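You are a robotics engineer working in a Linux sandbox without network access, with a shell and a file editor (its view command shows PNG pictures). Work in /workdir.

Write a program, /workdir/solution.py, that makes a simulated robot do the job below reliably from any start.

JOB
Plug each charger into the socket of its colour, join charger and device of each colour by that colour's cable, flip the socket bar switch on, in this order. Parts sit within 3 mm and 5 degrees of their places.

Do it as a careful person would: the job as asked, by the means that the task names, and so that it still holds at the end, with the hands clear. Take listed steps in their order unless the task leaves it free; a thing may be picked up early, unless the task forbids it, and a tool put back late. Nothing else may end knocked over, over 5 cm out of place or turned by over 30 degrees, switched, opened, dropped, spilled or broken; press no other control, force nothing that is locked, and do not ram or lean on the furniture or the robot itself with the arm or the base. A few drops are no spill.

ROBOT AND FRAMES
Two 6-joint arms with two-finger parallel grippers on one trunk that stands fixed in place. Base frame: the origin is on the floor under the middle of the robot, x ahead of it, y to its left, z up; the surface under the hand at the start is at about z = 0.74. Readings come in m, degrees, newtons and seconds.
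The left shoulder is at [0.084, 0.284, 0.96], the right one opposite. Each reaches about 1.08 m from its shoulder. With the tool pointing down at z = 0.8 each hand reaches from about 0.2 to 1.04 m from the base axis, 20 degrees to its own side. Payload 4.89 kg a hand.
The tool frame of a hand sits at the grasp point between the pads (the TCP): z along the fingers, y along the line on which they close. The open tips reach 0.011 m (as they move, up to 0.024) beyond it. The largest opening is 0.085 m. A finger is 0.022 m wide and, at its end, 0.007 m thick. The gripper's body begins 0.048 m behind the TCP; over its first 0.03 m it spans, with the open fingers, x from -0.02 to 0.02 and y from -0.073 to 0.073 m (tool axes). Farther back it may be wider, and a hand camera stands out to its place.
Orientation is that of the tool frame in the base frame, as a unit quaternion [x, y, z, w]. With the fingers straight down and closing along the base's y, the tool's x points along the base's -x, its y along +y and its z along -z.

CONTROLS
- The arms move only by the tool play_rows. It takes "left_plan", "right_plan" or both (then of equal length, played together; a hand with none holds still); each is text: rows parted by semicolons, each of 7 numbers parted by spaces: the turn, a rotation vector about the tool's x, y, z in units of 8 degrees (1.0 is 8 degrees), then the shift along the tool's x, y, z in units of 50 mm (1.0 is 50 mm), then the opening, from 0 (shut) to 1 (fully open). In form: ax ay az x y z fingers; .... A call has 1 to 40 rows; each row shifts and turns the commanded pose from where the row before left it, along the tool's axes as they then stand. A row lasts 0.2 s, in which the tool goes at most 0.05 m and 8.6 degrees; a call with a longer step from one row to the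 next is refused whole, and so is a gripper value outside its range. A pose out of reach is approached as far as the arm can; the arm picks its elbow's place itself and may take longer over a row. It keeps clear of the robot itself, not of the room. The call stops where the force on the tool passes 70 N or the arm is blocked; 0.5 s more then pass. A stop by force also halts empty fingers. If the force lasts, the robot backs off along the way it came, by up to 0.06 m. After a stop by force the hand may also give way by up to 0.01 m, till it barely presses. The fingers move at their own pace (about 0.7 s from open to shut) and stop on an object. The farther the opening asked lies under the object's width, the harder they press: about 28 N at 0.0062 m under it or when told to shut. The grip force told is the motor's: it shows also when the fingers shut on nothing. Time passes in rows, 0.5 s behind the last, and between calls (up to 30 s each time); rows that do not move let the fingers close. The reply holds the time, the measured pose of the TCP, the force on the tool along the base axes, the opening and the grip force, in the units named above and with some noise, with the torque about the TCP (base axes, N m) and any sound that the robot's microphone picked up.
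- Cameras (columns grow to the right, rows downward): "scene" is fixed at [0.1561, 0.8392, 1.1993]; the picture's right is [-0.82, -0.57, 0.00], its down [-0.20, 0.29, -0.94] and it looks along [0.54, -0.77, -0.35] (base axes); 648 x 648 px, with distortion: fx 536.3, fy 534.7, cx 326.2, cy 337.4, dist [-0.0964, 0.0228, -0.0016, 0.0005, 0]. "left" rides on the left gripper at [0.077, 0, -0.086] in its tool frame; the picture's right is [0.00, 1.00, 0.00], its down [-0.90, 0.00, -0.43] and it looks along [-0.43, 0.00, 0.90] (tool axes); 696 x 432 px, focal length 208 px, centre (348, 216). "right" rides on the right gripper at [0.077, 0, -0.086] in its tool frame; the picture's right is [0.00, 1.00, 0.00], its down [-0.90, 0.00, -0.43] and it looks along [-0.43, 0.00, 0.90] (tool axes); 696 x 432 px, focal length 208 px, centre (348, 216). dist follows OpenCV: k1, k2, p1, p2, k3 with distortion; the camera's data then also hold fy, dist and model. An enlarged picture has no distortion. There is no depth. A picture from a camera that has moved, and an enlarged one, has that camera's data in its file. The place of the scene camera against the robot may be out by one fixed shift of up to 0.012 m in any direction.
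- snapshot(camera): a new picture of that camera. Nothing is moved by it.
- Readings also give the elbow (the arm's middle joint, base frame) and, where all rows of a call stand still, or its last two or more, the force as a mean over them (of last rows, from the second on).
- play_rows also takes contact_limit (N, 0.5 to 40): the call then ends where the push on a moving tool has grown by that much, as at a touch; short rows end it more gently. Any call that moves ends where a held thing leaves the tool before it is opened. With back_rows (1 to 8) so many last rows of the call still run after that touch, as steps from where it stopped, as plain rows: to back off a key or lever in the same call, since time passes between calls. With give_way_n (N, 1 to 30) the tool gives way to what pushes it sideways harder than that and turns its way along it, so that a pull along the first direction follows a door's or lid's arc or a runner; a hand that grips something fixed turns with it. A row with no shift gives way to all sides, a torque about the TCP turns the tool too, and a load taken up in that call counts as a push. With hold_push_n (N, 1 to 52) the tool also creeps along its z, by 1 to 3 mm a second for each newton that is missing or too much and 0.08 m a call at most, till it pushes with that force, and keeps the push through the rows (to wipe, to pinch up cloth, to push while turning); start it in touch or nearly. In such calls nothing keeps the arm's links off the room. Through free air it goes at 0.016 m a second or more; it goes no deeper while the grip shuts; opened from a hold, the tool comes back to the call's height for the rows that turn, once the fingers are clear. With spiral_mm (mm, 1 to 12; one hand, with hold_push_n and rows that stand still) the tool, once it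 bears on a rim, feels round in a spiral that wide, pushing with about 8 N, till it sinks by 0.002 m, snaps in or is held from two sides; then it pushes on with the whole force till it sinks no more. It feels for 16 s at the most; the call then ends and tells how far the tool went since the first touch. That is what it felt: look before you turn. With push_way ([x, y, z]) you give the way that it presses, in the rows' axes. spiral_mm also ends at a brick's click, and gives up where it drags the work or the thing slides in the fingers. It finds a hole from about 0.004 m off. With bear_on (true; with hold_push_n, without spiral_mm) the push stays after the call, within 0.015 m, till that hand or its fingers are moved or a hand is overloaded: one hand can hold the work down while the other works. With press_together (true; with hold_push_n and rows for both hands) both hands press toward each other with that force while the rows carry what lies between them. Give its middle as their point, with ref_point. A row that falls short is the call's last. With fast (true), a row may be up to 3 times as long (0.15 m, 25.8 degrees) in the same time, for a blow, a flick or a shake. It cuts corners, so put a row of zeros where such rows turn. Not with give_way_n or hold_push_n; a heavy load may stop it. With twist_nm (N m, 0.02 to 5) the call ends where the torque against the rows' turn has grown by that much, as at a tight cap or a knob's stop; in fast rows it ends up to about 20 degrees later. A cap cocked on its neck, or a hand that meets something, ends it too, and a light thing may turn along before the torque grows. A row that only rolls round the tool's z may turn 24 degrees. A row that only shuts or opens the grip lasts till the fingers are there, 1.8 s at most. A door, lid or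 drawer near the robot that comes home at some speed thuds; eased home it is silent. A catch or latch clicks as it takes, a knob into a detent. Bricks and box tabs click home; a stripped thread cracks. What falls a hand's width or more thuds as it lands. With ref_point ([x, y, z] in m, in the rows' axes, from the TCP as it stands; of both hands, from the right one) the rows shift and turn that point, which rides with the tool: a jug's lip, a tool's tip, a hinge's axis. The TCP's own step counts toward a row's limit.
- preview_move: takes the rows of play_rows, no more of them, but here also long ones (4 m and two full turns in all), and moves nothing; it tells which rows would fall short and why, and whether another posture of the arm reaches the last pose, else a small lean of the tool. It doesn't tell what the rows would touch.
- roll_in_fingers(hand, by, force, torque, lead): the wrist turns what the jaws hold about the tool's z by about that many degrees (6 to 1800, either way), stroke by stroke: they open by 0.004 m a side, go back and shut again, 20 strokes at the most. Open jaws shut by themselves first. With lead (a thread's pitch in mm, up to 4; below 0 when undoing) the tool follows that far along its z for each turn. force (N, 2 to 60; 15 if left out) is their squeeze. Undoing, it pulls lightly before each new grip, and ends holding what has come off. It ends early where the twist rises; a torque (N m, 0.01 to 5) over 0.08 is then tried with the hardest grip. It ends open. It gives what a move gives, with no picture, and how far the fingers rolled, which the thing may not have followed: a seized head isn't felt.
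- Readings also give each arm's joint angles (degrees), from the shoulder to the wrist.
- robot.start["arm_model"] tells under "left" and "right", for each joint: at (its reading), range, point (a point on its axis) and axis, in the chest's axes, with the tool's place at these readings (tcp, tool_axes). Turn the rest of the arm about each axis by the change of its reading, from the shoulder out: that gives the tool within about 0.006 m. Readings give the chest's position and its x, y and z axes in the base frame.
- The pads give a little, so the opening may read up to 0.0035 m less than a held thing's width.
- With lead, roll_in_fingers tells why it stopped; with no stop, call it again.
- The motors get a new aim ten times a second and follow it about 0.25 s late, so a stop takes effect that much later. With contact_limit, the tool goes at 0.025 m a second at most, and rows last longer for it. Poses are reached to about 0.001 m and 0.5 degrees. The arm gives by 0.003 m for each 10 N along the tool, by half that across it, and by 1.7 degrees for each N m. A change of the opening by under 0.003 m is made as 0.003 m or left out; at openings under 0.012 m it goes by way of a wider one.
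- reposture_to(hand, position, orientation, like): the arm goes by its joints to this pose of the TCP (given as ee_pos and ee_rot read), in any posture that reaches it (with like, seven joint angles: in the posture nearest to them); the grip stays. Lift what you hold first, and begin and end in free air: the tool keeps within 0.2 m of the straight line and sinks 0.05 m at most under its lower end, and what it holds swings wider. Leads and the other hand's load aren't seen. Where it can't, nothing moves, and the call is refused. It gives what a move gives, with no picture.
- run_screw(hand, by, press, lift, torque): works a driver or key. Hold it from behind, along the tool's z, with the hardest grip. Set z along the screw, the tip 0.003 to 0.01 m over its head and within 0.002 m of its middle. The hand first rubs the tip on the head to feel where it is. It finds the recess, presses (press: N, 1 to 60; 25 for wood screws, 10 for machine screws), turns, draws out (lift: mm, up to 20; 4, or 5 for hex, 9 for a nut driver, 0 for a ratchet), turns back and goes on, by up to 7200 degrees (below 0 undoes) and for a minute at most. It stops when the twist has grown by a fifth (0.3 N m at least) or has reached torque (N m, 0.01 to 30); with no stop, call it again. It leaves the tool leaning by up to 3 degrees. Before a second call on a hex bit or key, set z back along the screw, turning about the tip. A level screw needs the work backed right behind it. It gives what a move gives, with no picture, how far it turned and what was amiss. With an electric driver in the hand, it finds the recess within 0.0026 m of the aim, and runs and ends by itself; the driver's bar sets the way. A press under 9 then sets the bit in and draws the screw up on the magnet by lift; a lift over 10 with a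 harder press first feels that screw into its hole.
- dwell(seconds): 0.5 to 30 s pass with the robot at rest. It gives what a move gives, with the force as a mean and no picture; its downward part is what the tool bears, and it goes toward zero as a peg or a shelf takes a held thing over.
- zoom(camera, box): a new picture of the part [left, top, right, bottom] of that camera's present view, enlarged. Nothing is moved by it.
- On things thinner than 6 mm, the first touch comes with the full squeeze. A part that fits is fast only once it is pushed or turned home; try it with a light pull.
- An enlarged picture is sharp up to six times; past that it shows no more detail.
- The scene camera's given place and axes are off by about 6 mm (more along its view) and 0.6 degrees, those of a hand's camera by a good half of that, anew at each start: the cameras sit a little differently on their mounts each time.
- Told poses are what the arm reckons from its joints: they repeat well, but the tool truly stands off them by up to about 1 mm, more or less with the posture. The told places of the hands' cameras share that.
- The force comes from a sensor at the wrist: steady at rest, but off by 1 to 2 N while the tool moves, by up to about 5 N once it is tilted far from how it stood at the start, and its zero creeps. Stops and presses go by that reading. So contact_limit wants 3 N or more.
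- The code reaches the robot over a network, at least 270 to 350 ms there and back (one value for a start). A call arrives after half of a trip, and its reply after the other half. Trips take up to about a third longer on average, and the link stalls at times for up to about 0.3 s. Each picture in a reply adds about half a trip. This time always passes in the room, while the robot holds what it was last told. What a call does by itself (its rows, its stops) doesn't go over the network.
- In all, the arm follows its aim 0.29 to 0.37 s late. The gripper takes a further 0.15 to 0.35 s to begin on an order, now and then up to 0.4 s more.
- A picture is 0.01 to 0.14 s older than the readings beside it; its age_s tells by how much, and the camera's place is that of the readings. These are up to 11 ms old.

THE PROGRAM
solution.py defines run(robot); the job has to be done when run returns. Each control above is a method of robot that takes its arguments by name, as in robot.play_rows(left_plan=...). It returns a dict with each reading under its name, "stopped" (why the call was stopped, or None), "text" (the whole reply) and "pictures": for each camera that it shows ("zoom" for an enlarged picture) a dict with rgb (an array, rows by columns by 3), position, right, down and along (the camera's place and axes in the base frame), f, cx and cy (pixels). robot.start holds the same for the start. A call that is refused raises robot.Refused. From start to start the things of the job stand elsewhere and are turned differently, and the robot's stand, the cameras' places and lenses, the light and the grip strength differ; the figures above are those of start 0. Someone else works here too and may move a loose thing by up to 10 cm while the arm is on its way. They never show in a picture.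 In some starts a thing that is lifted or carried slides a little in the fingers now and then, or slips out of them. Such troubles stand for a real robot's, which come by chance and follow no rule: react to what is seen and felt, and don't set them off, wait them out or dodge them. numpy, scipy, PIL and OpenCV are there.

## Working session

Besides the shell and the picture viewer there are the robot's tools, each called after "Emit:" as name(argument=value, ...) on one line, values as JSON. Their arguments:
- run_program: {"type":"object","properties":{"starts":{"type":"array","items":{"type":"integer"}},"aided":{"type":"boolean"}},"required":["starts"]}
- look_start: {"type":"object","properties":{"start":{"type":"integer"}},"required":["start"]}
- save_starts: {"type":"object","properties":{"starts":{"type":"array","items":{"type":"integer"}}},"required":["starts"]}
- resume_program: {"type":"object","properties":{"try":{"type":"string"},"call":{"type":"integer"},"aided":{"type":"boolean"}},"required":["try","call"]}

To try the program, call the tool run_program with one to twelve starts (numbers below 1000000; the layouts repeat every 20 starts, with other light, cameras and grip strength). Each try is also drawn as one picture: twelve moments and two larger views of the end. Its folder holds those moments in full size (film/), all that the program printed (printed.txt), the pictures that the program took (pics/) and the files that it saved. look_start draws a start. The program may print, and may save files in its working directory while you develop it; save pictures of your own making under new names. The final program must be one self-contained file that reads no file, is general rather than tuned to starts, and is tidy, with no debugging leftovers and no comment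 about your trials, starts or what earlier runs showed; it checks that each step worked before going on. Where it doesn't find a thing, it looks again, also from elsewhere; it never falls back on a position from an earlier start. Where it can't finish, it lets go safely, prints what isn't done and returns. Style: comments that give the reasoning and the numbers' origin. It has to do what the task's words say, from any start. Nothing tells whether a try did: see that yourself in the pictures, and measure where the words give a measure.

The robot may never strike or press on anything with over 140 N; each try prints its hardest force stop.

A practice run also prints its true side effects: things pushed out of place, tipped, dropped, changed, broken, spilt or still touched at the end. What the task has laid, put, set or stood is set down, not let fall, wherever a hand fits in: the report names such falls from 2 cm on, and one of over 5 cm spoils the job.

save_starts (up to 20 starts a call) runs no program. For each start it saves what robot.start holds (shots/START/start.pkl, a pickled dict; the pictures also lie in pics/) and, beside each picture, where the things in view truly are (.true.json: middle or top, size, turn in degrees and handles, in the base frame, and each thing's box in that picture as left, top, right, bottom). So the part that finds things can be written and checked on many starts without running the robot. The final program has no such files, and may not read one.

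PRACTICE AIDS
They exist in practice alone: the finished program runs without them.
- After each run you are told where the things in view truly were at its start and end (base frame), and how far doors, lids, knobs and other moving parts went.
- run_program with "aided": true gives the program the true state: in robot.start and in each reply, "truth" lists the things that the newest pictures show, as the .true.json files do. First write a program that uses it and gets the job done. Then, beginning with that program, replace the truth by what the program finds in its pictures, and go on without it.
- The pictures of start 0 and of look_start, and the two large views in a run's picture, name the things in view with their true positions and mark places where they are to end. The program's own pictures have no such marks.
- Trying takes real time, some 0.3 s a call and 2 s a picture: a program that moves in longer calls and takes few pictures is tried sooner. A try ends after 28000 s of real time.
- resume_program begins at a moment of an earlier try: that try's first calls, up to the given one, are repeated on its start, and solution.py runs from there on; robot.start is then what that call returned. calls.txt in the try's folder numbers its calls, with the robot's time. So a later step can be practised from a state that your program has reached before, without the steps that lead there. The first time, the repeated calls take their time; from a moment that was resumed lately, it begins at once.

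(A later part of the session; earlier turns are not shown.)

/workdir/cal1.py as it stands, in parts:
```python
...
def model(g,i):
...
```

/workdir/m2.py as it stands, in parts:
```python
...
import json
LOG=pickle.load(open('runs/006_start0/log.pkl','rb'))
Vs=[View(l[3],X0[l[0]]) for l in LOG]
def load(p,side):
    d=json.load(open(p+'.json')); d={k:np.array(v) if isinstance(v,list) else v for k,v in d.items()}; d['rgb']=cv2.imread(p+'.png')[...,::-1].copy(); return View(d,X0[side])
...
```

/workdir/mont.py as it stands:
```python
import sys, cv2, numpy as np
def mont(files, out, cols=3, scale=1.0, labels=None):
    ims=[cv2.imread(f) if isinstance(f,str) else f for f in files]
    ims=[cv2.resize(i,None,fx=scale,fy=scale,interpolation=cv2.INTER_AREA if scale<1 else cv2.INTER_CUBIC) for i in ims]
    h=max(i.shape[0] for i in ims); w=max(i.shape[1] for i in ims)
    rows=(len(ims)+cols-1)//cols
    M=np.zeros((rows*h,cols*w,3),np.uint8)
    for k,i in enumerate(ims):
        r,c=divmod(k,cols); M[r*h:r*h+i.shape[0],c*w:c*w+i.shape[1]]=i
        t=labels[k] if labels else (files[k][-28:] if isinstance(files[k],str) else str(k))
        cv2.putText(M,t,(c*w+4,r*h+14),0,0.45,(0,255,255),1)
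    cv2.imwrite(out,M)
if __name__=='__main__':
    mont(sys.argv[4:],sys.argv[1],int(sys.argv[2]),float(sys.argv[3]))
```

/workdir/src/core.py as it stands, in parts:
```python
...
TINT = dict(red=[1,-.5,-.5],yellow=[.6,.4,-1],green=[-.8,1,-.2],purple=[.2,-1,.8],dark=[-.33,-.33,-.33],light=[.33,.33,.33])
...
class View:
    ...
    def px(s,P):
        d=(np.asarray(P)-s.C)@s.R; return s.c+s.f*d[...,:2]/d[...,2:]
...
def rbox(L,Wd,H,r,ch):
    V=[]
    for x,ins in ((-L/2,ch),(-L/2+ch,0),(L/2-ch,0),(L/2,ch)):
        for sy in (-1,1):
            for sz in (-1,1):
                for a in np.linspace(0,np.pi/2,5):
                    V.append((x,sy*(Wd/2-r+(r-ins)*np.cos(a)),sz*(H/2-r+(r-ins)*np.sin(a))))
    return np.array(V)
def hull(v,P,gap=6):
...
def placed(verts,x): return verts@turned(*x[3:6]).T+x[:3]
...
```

Emit:
run_program(starts=[0])

```text
start 0: the program ran to its end; ended at 116 s after 72 calls; force stops 0; side effects: yellow lead c is still touched; picture: runs/010_start0/film.png
truly, at the start (base frame, m): red charger middle [0.675, 0.34, 0.775], turned 170.0 degrees; green charger middle [0.661, 0.261, 0.775], turned 170.0 degrees; yellow charger middle [0.582, 0.357, 0.775], turned 170.0 degrees; purple charger middle [0.567, 0.279, 0.775], turned 170.0 degrees; red cable middle [0.634, -0.02, 0.746]; red wide plug middle [0.614, 0.144, 0.748], turned 91.0 degrees; red small plug middle [0.654, 0.143, 0.748], turned 88.0 degrees; green cable middle [0.55, -0.02, 0.746]; green wide plug middle [0.53, 0.144, 0.748], turned 91.0 degrees; green small plug middle [0.57, 0.143, 0.748], turned 87.0 degrees; yellow cable middle [0.634, -0.39, 0.746]; yellow wide plug middle [0.614, -0.226, 0.748], turned 91.0 degrees; yellow small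 plug middle [0.654, -0.227, 0.748], turned 89.0 degrees; purple cable middle [0.55, -0.39, 0.746]; purple wide plug middle [0.53, -0.226, 0.748], turned 91.0 degrees; purple small plug middle [0.57, -0.227, 0.748], turned 89.0 degrees
truly, at the end (base frame, m): red charger middle [0.675, 0.34, 0.775], turned 170.0 degrees; green charger middle [0.661, 0.261, 0.775], turned 170.0 degrees; yellow charger middle [0.582, 0.357, 0.775], turned 170.0 degrees; purple charger middle [0.567, 0.279, 0.775], turned 170.0 degrees; red cable middle [0.634, -0.02, 0.746]; red wide plug middle [0.614, 0.144, 0.748], turned 91.0 degrees; red small plug middle [0.654, 0.143, 0.748], turned 88.0 degrees; green cable middle [0.55, -0.02, 0.746]; green wide plug middle [0.53, 0.144, 0.748], turned 91.0 degrees; green small plug middle [0.57, 0.143, 0.748], turned 87.0 degrees; yellow cable middle [0.629, -0.355, 0.753]; yellow wide plug middle [0.615, -0.221, 0.748], turned 82.0 degrees; yellow small plug middle [0.725, -0.229, 0.788], turned -3.0 degrees; purple cable middle [0.549, -0.39, 0.746]; purple wide plug middle [0.53, -0.226, 0.748], turned 90.0 degrees; purple small plug middle [0.57, -0.227, 0.748], turned 89.0 degrees
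as asked; the commanded pose now lies on the row's line, as far along as the tool got ["stopped in row 8 (right hand): the force on the tool changed by as much as was asked; the commanded pose now lies on the row's line, as far along as the tool got"]
r  t 19.2 [ 654.4 -228.   768.1] e [ 0.3  0.1 -0.4] [-0.   0.2 -0.1] F [-0.3 -0.1 -0.3] o 21.2  
r fingers 0 -> 12.5 27.8 [ 654.3 -228.   768.3] [-0.09  0.23  0.06] 
rel [-2.52  0.34 23.11]
r lift t 23.1 [ 654.  -228.   823.9] e [-0.3  0.   0.6] [0. 0. 0.] F [-0.1  0.4 -0.8] o 12.5  
r  t 27.5 [ 668.8 -227.8  805.1] e [ 0.4 -0.1  0.8] [-0.2 -0.3  0.3] F [-0.5 -0.1 -0.1] o 12.5  
   fit hand yellow [ 678.44 -227.99  773.22    0.49   -4.83   -0.2 ] med 0.36 90
rel2 [-9.45 -0.12 31.94]
r  t 29.6 [ 674.6 -227.6  804.8] e [ 0.2 -0.   0.5] [ 0.2 -0.1 -0.1] F [-0.21  0.07 -0.33] o 12.5  
target [ 678.45 -227.56  804.33] F0 [-0.21  0.07 -0.33]
try 2.2 0 before [-2.75  2.16  0.77] after [2.75 2.46 0.87] F [-0.78  0.12 -0.18] 
try 1.5 0 before [-2.65  1.96 -0.13] after [2.75 2.06 0.17] F [-1.12 -0.21 -0.18] 
try 0.8 0 before [-3.05  0.56  0.27] after [2.75 1.06 0.67] F [-2.49  0.59  0.15] 
try -2.2 0 before [-2.45 -2.64  0.47] after [ 2.65 -2.04  0.67] F [-0.98  0.63 -0.04] 
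try -1.5 0 before [-2.85 -1.44  0.57] after [ 2.65 -1.14  0.57] F [-1.24 -0.04  0.13] 
try -0.8 0 before [-2.65 -0.74  0.47] after [ 2.75 -0.54  0.57] F [-1.75  0.87 -0.12] 
try 0 2.2 before [-2.85  0.46  2.57] after [2.75 0.26 2.77] F [-2.34 -0.25  0.23] 
try 0 1.5 before [-2.65 -0.34  1.87] after [2.95 0.26 1.77] F [-2.71  0.39  0.21] 
try 0 0.8 before [-2.15  0.26  0.97] after [ 2.85 -0.14  1.17] F [-2.3   0.15  0.45] 
try 0 -2.2 before [-2.25  0.66 -2.03] after [ 3.15 -0.04 -2.03] F [-2.95  0.69  0.64] 
try 0 -1.5 before [-1.55 -0.34 -1.63] after [ 2.45  0.46 -1.13] F [-2.39  0.57 -1.1 ] 
try 0 -0.8 before [-2.85 -0.04 -0.13] after [ 2.95 -0.14 -0.43] F [-2.91  1.26 -0.74] 
r  t 94.0 [ 678.3 -226.6  805.8] e [ 0.9 -0.5 -0. ] [-0.1  0.   0. ] F [-0.1  0.4 -0.2] o 12.5  
spiral 103.8 [57.55 -1.94  3.57] [ 0.58 -8.27 -1.45] [-5.89 -0.56  1.47] ['the right tool went since the first touch: [0.0539, -0.0034, 0.0019]']
pull 2 [55.85 -2.24  4.07] [-3.73 -1.08 -0.53] 
pull 4 [55.45 -1.04  3.97] [-0.1  -0.03 -0.12] 
pull 5 [54.55 -2.04  3.77] [-0.07  0.34 -0.35] 
pull 6 [53.35 -1.84  3.87] [ 0.15  0.15 -0.29] 
pull 8 [51.45 -1.54  3.77] [ 0.38 -0.01 -0.08] 
pull 10 [49.15 -1.64  3.87] [ 0.07  0.18 -0.04] 
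pull 13 [46.25 -1.14  3.77] [ 0.07 -0.01 -0.07]
```

```bash
cd /workdir; cut -c1-420 runs/010_start0/printed.txt; cat > lm.py <<'EOF'
import sys,pickle,glob
from mont import mont
d=glob.glob('runs/%03d_*'%int(sys.argv[1]))[0]
L=pickle.load(open(d+'/log.pkl','rb'))
a,b=int(sys.argv[2]),int(sys.argv[3])
mont([l['pic']['rgb'][...,::-1].copy() for l in L[a:b]],'v/a.png',int(sys.argv[4]) if len(sys.argv)>4 else 3,float(sys.argv[5]) if len(sys.argv)>5 else .75,['%d %s'%(a+i,l['tag']) for i,l in enumerate(L[a:b])])
EOF
python3 lm.py 10 0 15
```

```text
r  t 1.7 [ 640.2 -228.   880.3] e [0.2 0.  0.3] [0.  0.1 0.1] F [ 0.4 -0.7 -0.2] o 85.3  
r  t 3.2 [ 639.7 -266.4  820. ] e [-0.3 -0.4  0. ] [0.  0.  0.1] F [-0.1  0.1  0.1] o 85.3  
r  t 5.2 [ 640.4 -189.4  819.3] e [ 0.4  0.6 -0.7] [0.  0.  0.1] F [-0.2 -0.3 -0.6] o 85.3  
   fit port dark [ 699.17 -227.67  781.22    0.07    0.05    0.08] med 0.22 94
r  t 7.3 [ 640.5 -200.   849.6] e [ 0.5  0.  -0.4] [ 0.1 -0.1 -0.3] F [-0.2  0.  -0.3] o 85.3  
r over t 10.3 [ 689.  -227.6  840. ] e [0. 0. 0.] [ 0.   0.2 -0.1] F [-0.2  0.1 -0.4] o 21.2  
r over t 12.5 [ 619.3 -226.4  840.6] e [ 0.3 -0.   0.6] [ 0.2 -0.  -0.2] F [ 0.2  0.1 -0.2] o 21.2  
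   fit lying yellow [ 653.98 -225.56  745.18   92.54  -16.07    2.14] med 0.46 108
r  t 15.5 [ 654.4 -228.   770.9] e [ 0.3  0.1 -0.3] [-0.   0.2 -0.1] F [-0.2  0.2 -0.1] o 21.2  
r touch t 17.8 [ 654.1 -227.9  767. ] e [0.  0.2 9.8] [-0.   0.2 -0.1] F [-0.5  0.4  1.1] o 21.2 stopped in row 8 (right hand): the force on the tool changed by as much as was asked; the commanded pose now lies on the row's line, as far along as the tool got ["stopped in row 8 (right hand): the force on the tool changed by as much as was asked; the commanded pose now lies on the row's line, as far along as the tool g
r  t 19.2 [ 654.4 -228.   768.1] e [ 0.3  0.1 -0.4] [-0.   0.2 -0.1] F [-0.3 -0.1 -0.3] o 21.2  
r fingers 0 -> 12.5 27.8 [ 654.3 -228.   768.3] [-0.09  0.23  0.06] 
rel [-2.52  0.34 23.11]
r lift t 23.1 [ 654.  -228.   823.9] e [-0.3  0.   0.6] [0. 0. 0.] F [-0.1  0.4 -0.8] o 12.5  
r  t 27.5 [ 668.8 -227.8  805.1] e [ 0.4 -0.1  0.8] [-0.2 -0.3  0.3] F [-0.5 -0.1 -0.1] o 12.5  
   fit hand yellow [ 678.44 -227.99  773.22    0.49   -4.83   -0.2 ] med 0.36 90
rel2 [-9.45 -0.12 31.94]
r  t 29.6 [ 674.6 -227.6  804.8] e [ 0.2 -0.   0.5] [ 0.2 -0.1 -0.1] F [-0.21  0.07 -0.33] o 12.5  
target [ 678.45 -227.56  804.33] F0 [-0.21  0.07 -0.33]
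try 2.2 0 before [-2.75  2.16  0.77] after [2.75 2.46 0.87] F [-0.78  0.12 -0.18] 
try 1.5 0 before [-2.65  1.96 -0.13] after [2.75 2.06 0.17] F [-1.12 -0.21 -0.18] 
try 0.8 0 before [-3.05  0.56  0.27] after [2.75 1.06 0.67] F [-2.49  0.59  0.15] 
try -2.2 0 before [-2.45 -2.64  0.47] after [ 2.65 -2.04  0.67] F [-0.98  0.63 -0.04] 
try -1.5 0 before [-2.85 -1.44  0.57] after [ 2.65 -1.14  0.57] F [-1.24 -0.04  0.13] 
try -0.8 0 before [-2.65 -0.74  0.47] after [ 2.75 -0.54  0.57] F [-1.75  0.87 -0.12] 
try 0 2.2 before [-2.85  0.46  2.57] after [2.75 0.26 2.77] F [-2.34 -0.25  0.23] 
try 0 1.5 before [-2.65 -0.34  1.87] after [2.95 0.26 1.77] F [-2.71  0.39  0.21] 
try 0 0.8 before [-2.15  0.26  0.97] after [ 2.85 -0.14  1.17] F [-2.3   0.15  0.45] 
try 0 -2.2 before [-2.25  0.66 -2.03] after [ 3.15 -0.04 -2.03] F [-2.95  0.69  0.64] 
try 0 -1.5 before [-1.55 -0.34 -1.63] after [ 2.45  0.46 -1.13] F [-2.39  0.57 -1.1 ] 
try 0 -0.8 before [-2.85 -0.04 -0.13] after [ 2.95 -0.14 -0.43] F [-2.91  1.26 -0.74] 
r  t 94.0 [ 678.3 -226.6  805.8] e [ 0.9 -0.5 -0. ] [-0.1  0.   0. ] F [-0.1  0.4 -0.2] o 12.5  
spiral 103.8 [57.55 -1.94  3.57] [ 0.58 -8.27 -1.45] [-5.89 -0.56  1.47] ['the right tool went since the first touch: [0.0539, -0.0034, 0.0019]']
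pull 2 [55.85 -2.24  4.07] [-3.73 -1.08 -0.53] 
pull 4 [55.45 -1.04  3.97] [-0.1  -0.03 -0.12] 
pull 5 [54.55 -2.04  3.77] [-0.07  0.34 -0.35] 
pull 6 [53.35 -1.84  3.87] [ 0.15  0.15 -0.29] 
pull 8 [51.45 -1.54  3.77] [ 0.38 -0.01 -0.08] 
pull 10 [49.15 -1.64  3.87] [ 0.07  0.18 -0.04] 
pull 13 [46.25 -1.14  3.77] [ 0.07 -0.01 -0.07] 
```

View /workdir/v/a.png

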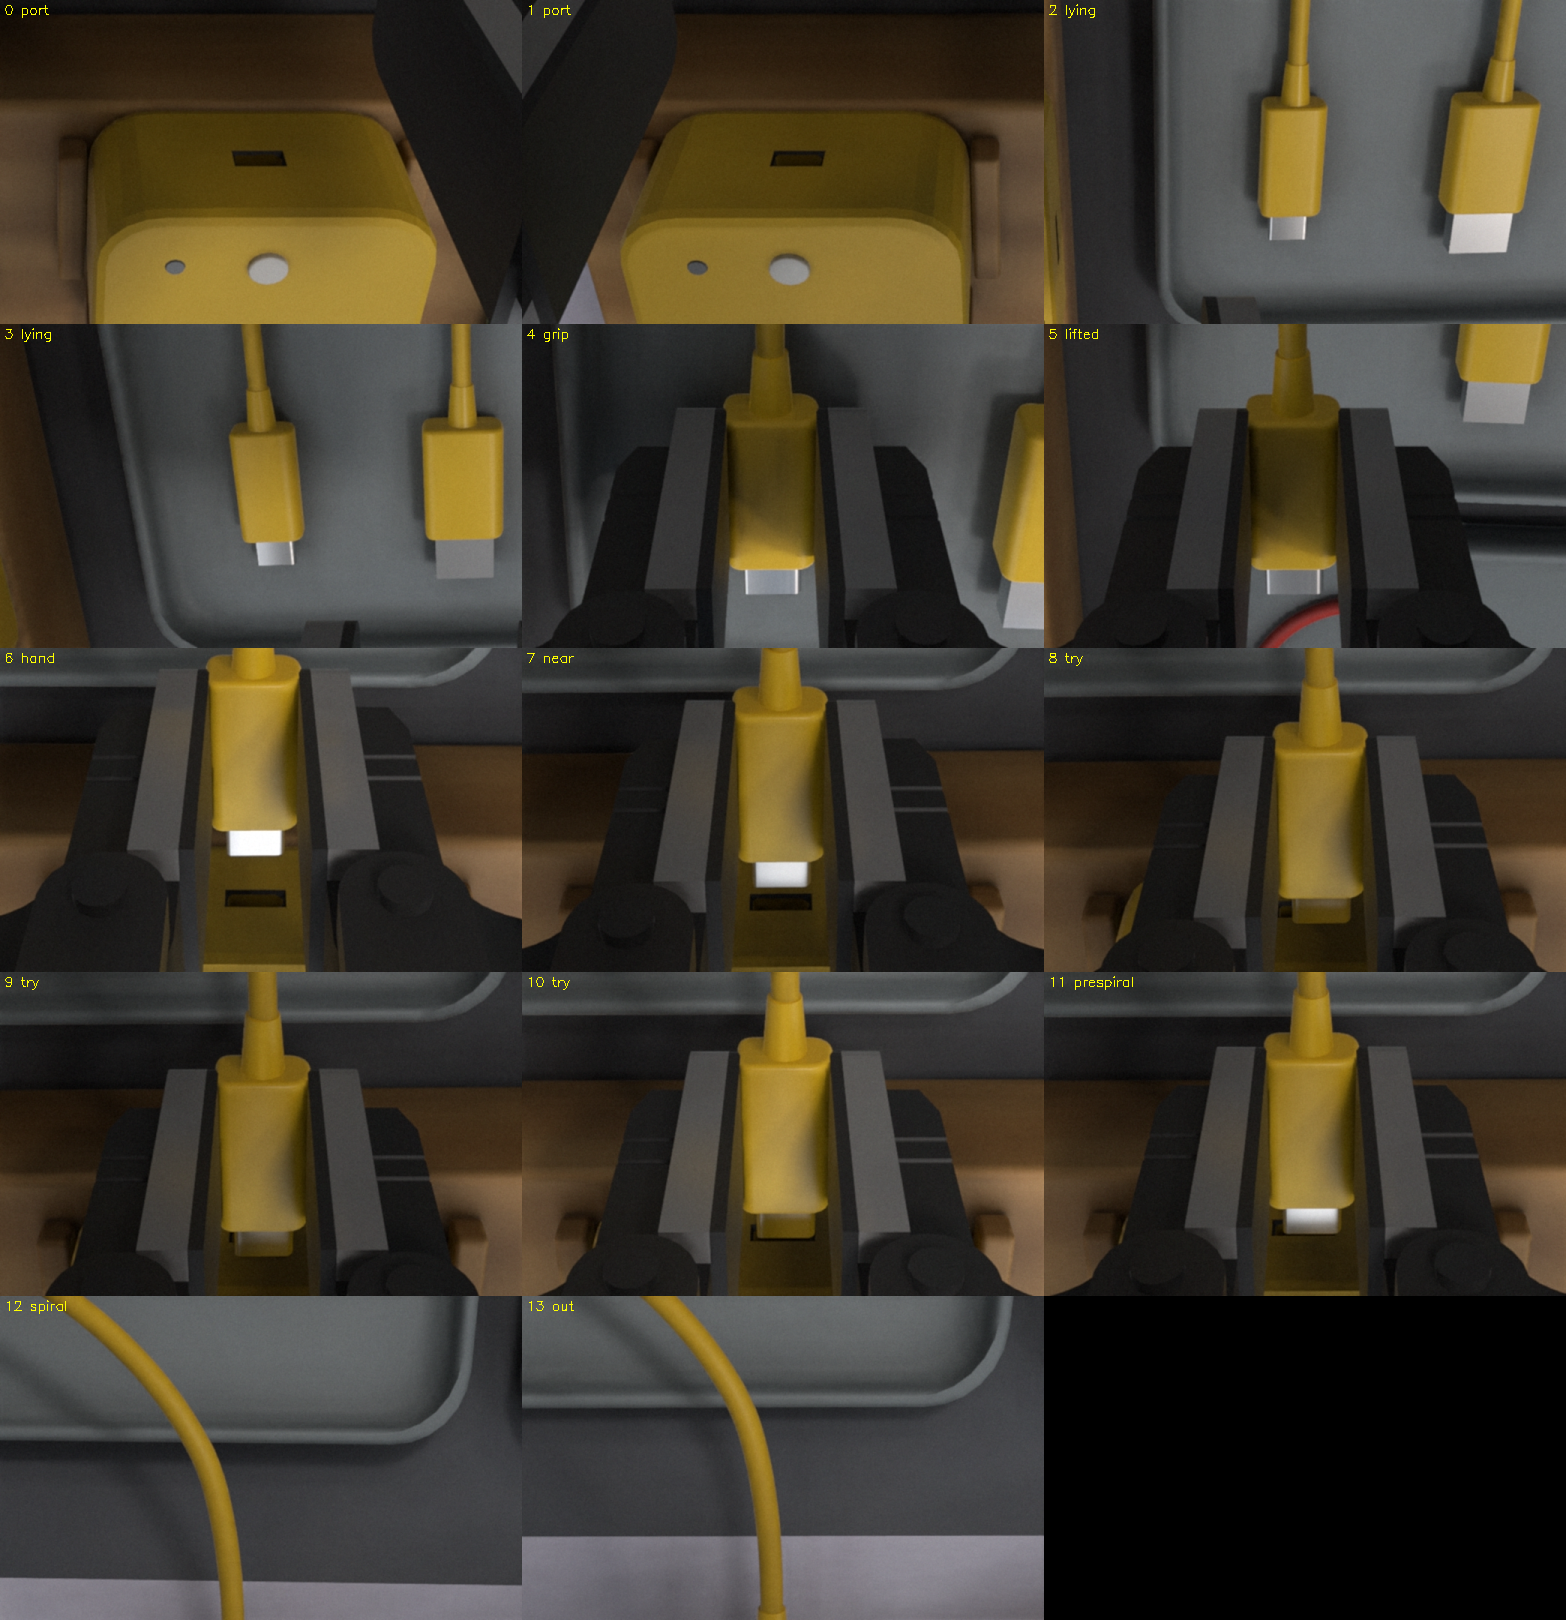

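```bash
cd /workdir; ls runs/010_start0/film; tail -12 runs/010_start0/calls.txt | cut -c1-300
```

```text
00_0s.png
01_10s.png
02_21s.png
03_34s.png
04_44s.png
05_54s.png
06_59s.png
07_70s.png
08_81s.png
09_91s.png
10_109s.png
11_116s.png
61 94.0 s play_rows
62 94.3 s zoom
63 103.8 s play_rows
64 104.2 s zoom
65 106.1 s play_rows
66 107.7 s play_rows
67 109.3 s play_rows
68 110.9 s play_rows
69 112.5 s play_rows
70 114.0 s play_rows
71 115.7 s play_rows
72 116.0 s zoom
```

View /workdir/runs/010_start0/film.png

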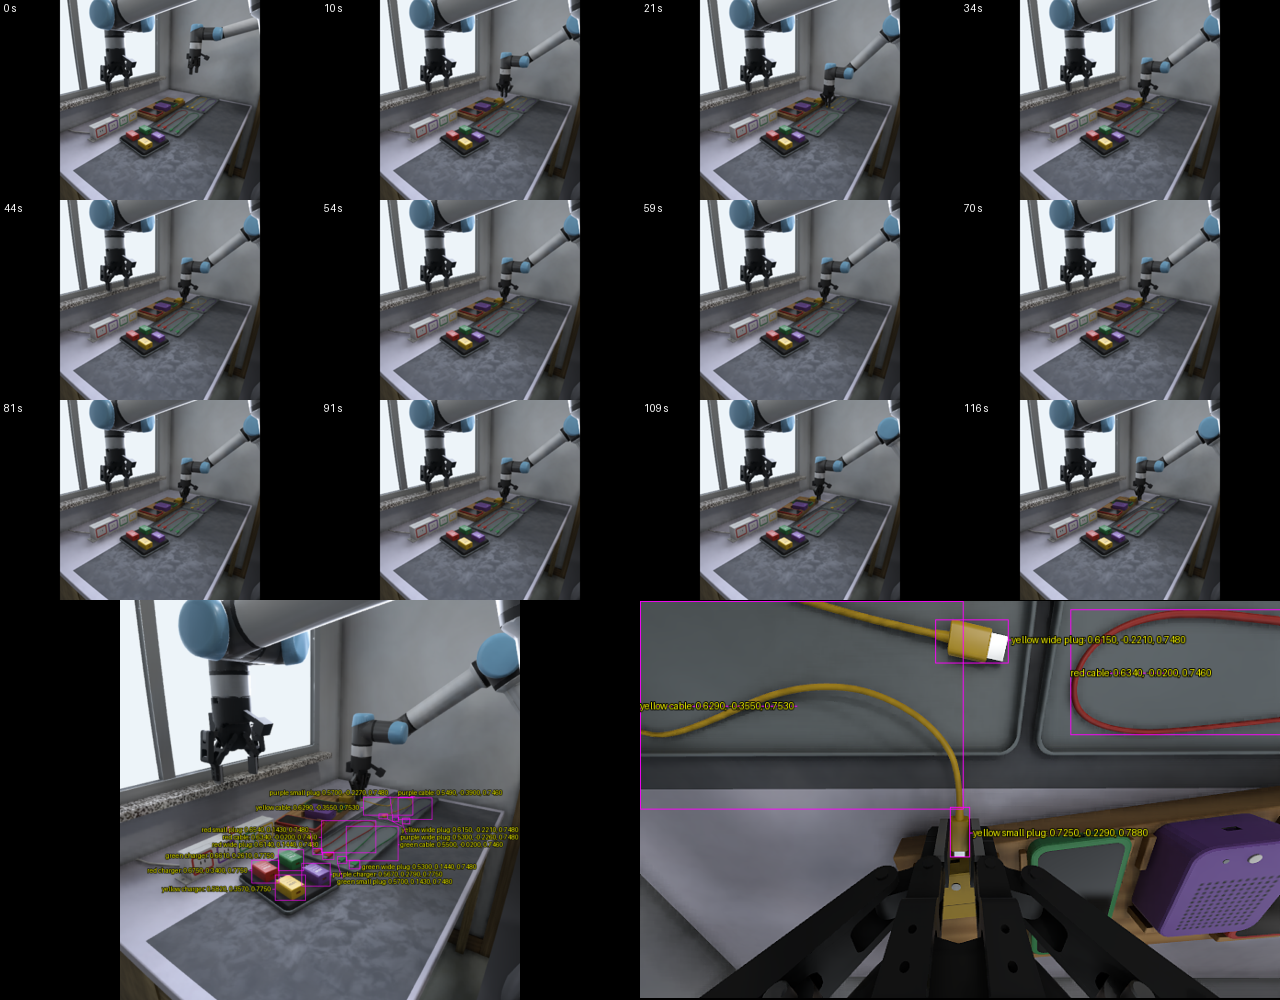

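```bash
cd /workdir; python3 - <<'EOF'
import sys; sys.path.insert(0,'src')
from core import *
from mont import mont
L=pickle.load(open('runs/010_start0/log.pkl','rb'))
ims=[]
for k in (0,6,7,8,9,10,11):
    l=L[k]; v=View(l['pic'],l['offset'],l['mount'])
    gx,gy=np.meshgrid(np.arange(660,725,.15),np.arange(-275,-180,.15),indexing='ij')
    uv=v.px(np.stack([gx,gy,0*gx+768],-1)).astype(np.float32)
    im=cv2.remap(v.rgb[...,::-1],uv[...,0],uv[...,1],cv2.INTER_CUBIC); im=(255*(im/255.)**.6).astype(np.uint8)
    for x in range(660,725,10): cv2.line(im,(0,int((x-660)/.15)),(30,int((x-660)/.15)),(0,255,255)); cv2.putText(im,str(x),(32,int((x-660)/.15)+4),0,.4,(0,255,255))
    ims.append(im)
mont(ims,'v/a.png',3,.8,[str(k) for k in (0,6,7,8,9,10,11)])
EOF
```

```text
(no output)
```

View /workdir/v/a.png

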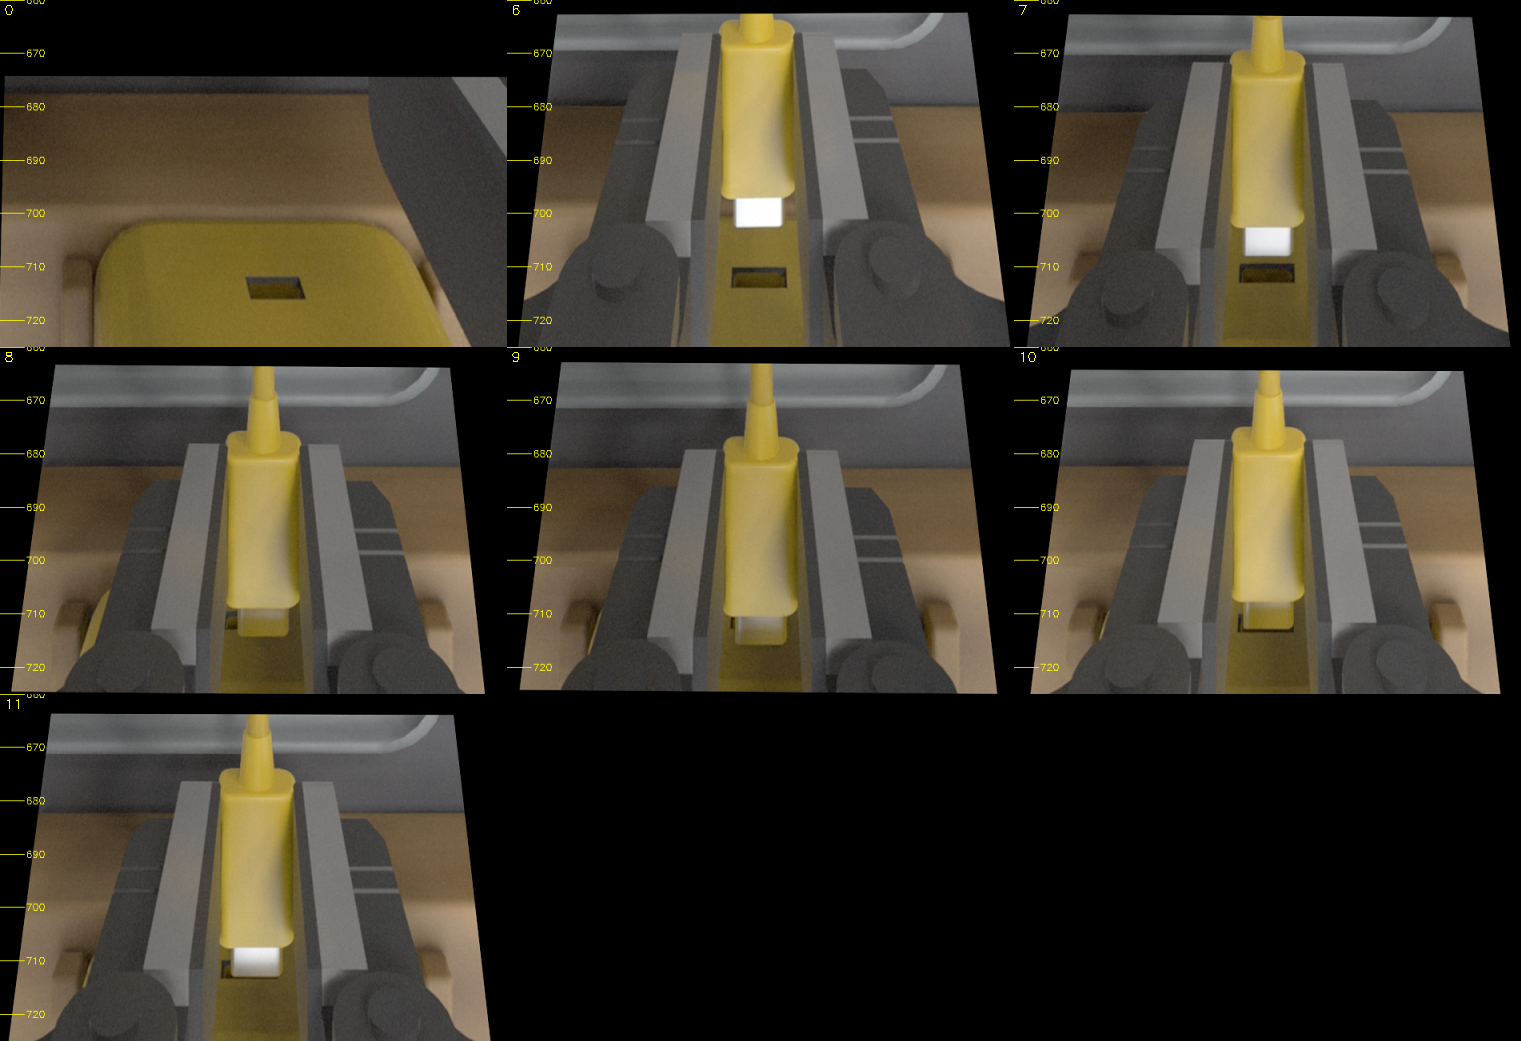

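```bash
cd /workdir; ls runs/010_start0/*.jpg; python3 - <<'EOF'
import cv2,numpy as np,pickle
im=cv2.imread('runs/010_start0/fit_04_lying.jpg')
a=im[60:360,230:480]; b=im[90:390,696+230:696+480]
L=pickle.load(open('runs/010_start0/log.pkl','rb'))
print({k:v for k,v in L[2]['pic'].items() if k!='rgb'})
cv2.imwrite('v/a.png',cv2.resize(np.hstack([a,b]),None,fx=3,fy=3,interpolation=cv2.INTER_CUBIC))
EOF
```

```text
runs/010_start0/fit_02_port.jpg
runs/010_start0/fit_04_lying.jpg
runs/010_start0/fit_07_hand.jpg
{'position': array([ 0.6871, -0.3047,  0.9253]), 'right': array([-0.9998,  0.0217,  0.0039]), 'down': array([0.0213, 0.9027, 0.4297]), 'along': array([ 0.0058,  0.4297, -0.903 ]), 'f': 1248.4, 'cx': 108.0, 'cy': 270.0, 'age_s': 0.022}
```

View /workdir/v/a.png

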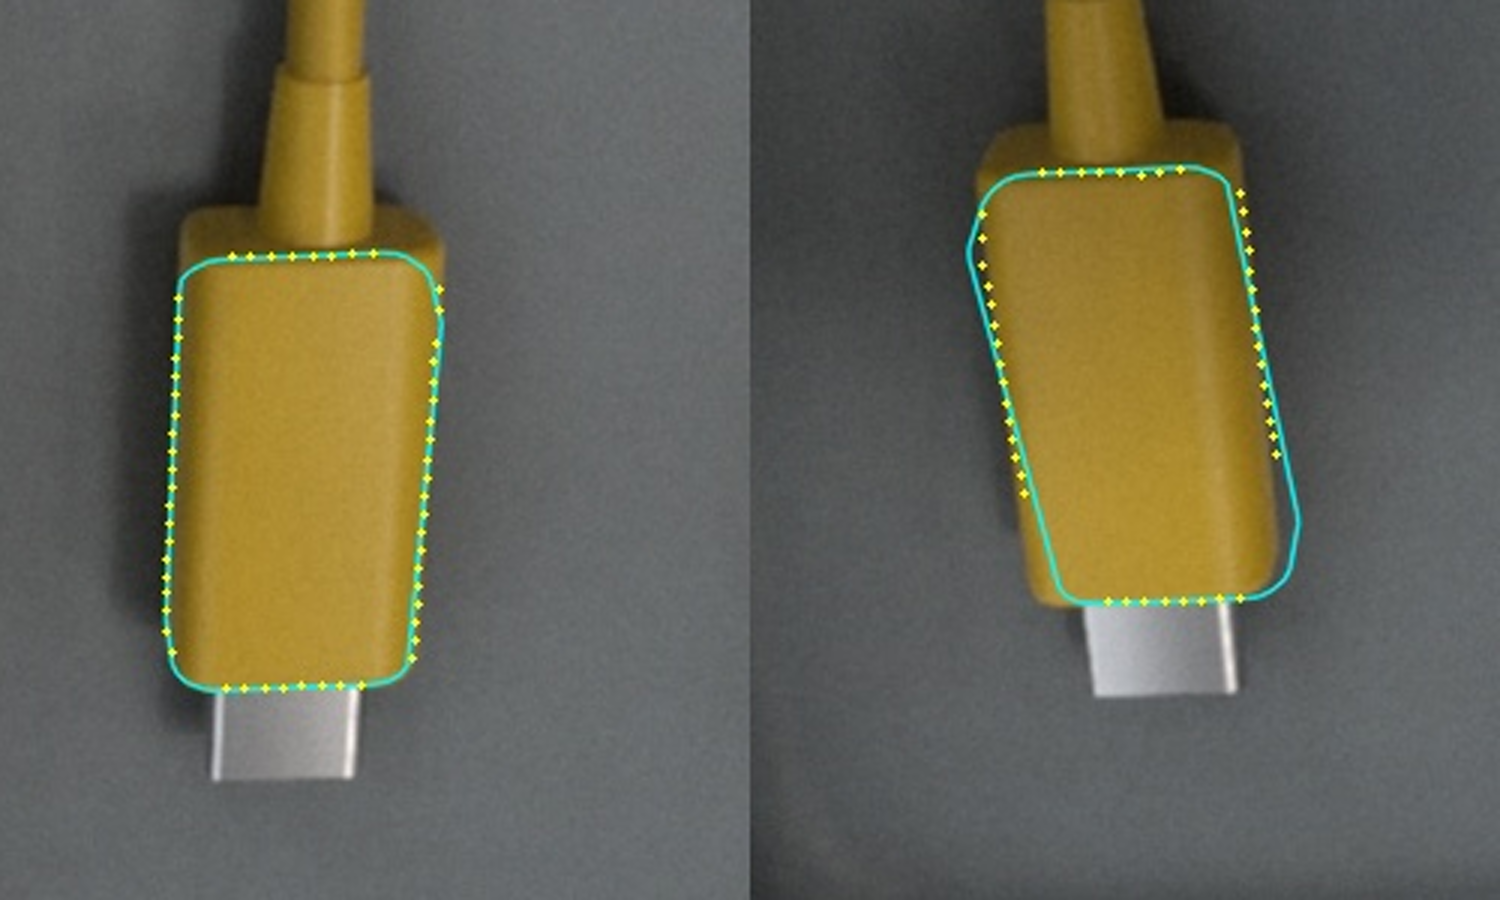

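```bash
cd /workdir; cat > pf.py <<'EOF'
import sys; sys.path.insert(0,'src')
from core import *
from mont import mont
def signal(s,c):
    if c not in s.sig:
        im=cv2.GaussianBlur(s.rgb.astype(np.float32),(0,0),.9); lum=im.mean(2)
        if c in('grey',): s.sig[c]=60*np.log(lum+15)
        elif c=='dark': s.sig[c]=-60*np.log(lum+15)
        else: s.sig[c]=100*(im@np.float32(TINT[c]))/(lum+15)
    return s.sig[c]
def edges(v,c,uv,n,reach,thr=1.0):
    t=np.stack([-n[:,1],n[:,0]],1); s=np.arange(-reach-1,reach+1.01,.25)
    q=uv[:,None,None]+n[:,None,None]*s[None,:,None,None]+np.arange(-2,3)[None,None,:,None]*t[:,None,None]
    prof=ndimage.map_coordinates(signal(v,c),[q[...,1],q[...,0]],order=1,cval=np.nan).mean(2)
    ok=~np.isnan(prof).any(1)
    gr=-ndimage.gaussian_filter1d(np.nan_to_num(prof),3,axis=1,order=1,mode='nearest')*4
    if c=='grey': gr=abs(gr)
    j=gr.argmax(1); ok&=(j>2)&(j<len(s)-3); j=np.clip(j,1,len(s)-2); r=np.arange(len(j))
    a,b,c=gr[r,j-1],gr[r,j],gr[r,j+1]; off=s[j]+.125*(a-c)/(a-2*b+c-1e-9)
    return uv+n*off[:,None],ok&(b>thr)
def plug(c,d,held=False):
    L,W,H,r,ch,sl,sw,sh,sr=d
    body=rbox(L,W,H,r,ch); shell=rbox(sl,sw,sh,sr,.05)+[L/2+sl/2,0,0]
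    return [(c,body,lambda P:((P[:,0]>-10)|(abs(P[:,1])>3.4))&((abs(P[:,0])>10.5)|(not held))),('grey',shell,lambda P:P[:,0]>L/2+3.5)]
def fitm(groups,model,x,sigma,reaches,gap=4):
    # groups: list of (views, fn(x)->pose6); model(x)->parts
    x=np.array(x,float); x0=x.copy(); sigma=np.array(sigma,float)
    for reach in reaches:
        obs=[]
        for g,(views,pose) in enumerate(groups):
            for k,(c,verts,keep) in enumerate(model(x,g)):
                if c=='grey' and reach>8: continue
                for v in views:
                    P=placed(verts,pose(x)); I,J,A,N=hull(v,P,gap); q,ok=edges(v,c,v.px(P[I]*(1-A)+P[J]*A),N,reach)
                    ok&=keep(verts[I]*(1-A)+verts[J]*A)
                    obs.append((g,k,v,I[ok],J[ok],A[ok],N[ok],q[ok]))
        def res(x):
            M={g:model(x,g) for g in range(len(groups))}; out=[]
            for g,k,v,I,J,A,N,q in obs:
                P=placed(M[g][k][1],groups[g][1](x)); out.append(((v.px(P[I]*(1-A)+P[J]*A)-q)*N).sum(1))
            return np.concatenate(out+[(x-x0)/sigma*.5])
        s=least_squares(res,x,loss='cauchy',f_scale=max(.5,reach/5),x_scale=np.minimum(sigma,1)); x=s.x
    ims={}
    for g,k,v,I,J,A,N,q in obs:
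        im=ims.setdefault(id(v),cv2.resize(v.rgb[...,::-1],None,fx=2,fy=2,interpolation=cv2.INTER_CUBIC))
        uv=v.px(placed(model(x,g)[k][1],groups[g][1](x)))*2+.5
        cv2.polylines(im,[(cv2.convexHull(uv.astype(np.float32))*16).astype(np.int32)],True,(255,255,0),1,cv2.LINE_AA,4)
        for u in q*2+.5: cv2.circle(im,tuple(np.round(u).astype(int)),1,(0,0,255),-1)
    return x,np.median(abs(s.fun)),list(ims.values())
DW=np.array([23.3,15.7,8.6,2,.6,9.7,12,4.5,.1]); DS=np.array([23.3,12.5,8,2.2,.6,6.6,8.25,2.4,1.0])
if __name__=='__main__':
    L6=pickle.load(open('runs/006_start0/log.pkl','rb')); L10=pickle.load(open('runs/010_start0/log.pkl','rb'))
    m=np.array([0.3,-0.1,3.4,-4.5,0,2.3]); off=L10[0]['offset']
    V6=[View(L6[k][3],off,m) for k in (26,27,28)]; V10=[View(L10[k]['pic'],off,m) for k in (2,3)]
    out=[]
    for name,d,p in (('small',DS,[654,-227,748,89,0,0]),('wide',DW,[614,-226,748,91,0,0])):
        for V in (V6,V10):
            x,med,ims=fitm([(V,lambda x:x)],lambda x,g:plug('yellow',d),p,[5,5,3,5,2,2],(25,15,8,4,3,3)); print(name,x,med)
        x,med,ims=fitm([(V6,lambda x:x[:6]),(V10,lambda x:x[6:12])],lambda x,g:plug('yellow',x[12:]),np.r_[x,x,d],[5,5,3,5,2,2]*2+[1,1,1,1,.3,1,1,.3,.05],(12,8,4,3,3,2,2)); print(name,x,med)
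        out+=ims[:3]
    mont(out,'v/a.png',2,.6)
EOF
time python3 pf.py
```

```text
small [ 654.02 -227.29  746.28   90.4     0.47    1.22] 0.45523271626682243
small [ 654.17 -227.22  745.97   90.22    0.3    -0.5 ] 0.42360459986775795
small [ 654.08 -227.27  746.21   89.92   -0.04    0.13  654.17 -227.57  745.97   90.15    0.56   -0.51   23.54   12.67    8.2     2.59    0.26    6.73    7.46    2.9     1.  ] 0.2999223240324289
wide [ 613.83 -227.08  746.83   90.57    1.03    0.11] 0.656335326880025
wide [ 614.23 -227.34  746.63   90.17    2.38   -0.18] 0.6737073093159431
wide [ 613.95 -227.3   746.62   90.79    0.37    1.63  614.06 -227.54  746.21   90.11    1.47   -0.05   23.56   16.17    9.65    3.04    0.58   10.     12.      5.07    0.08] 0.3995594925530356
real	0m7.287s
user	0m11.218s
sys	0m0.228s
```

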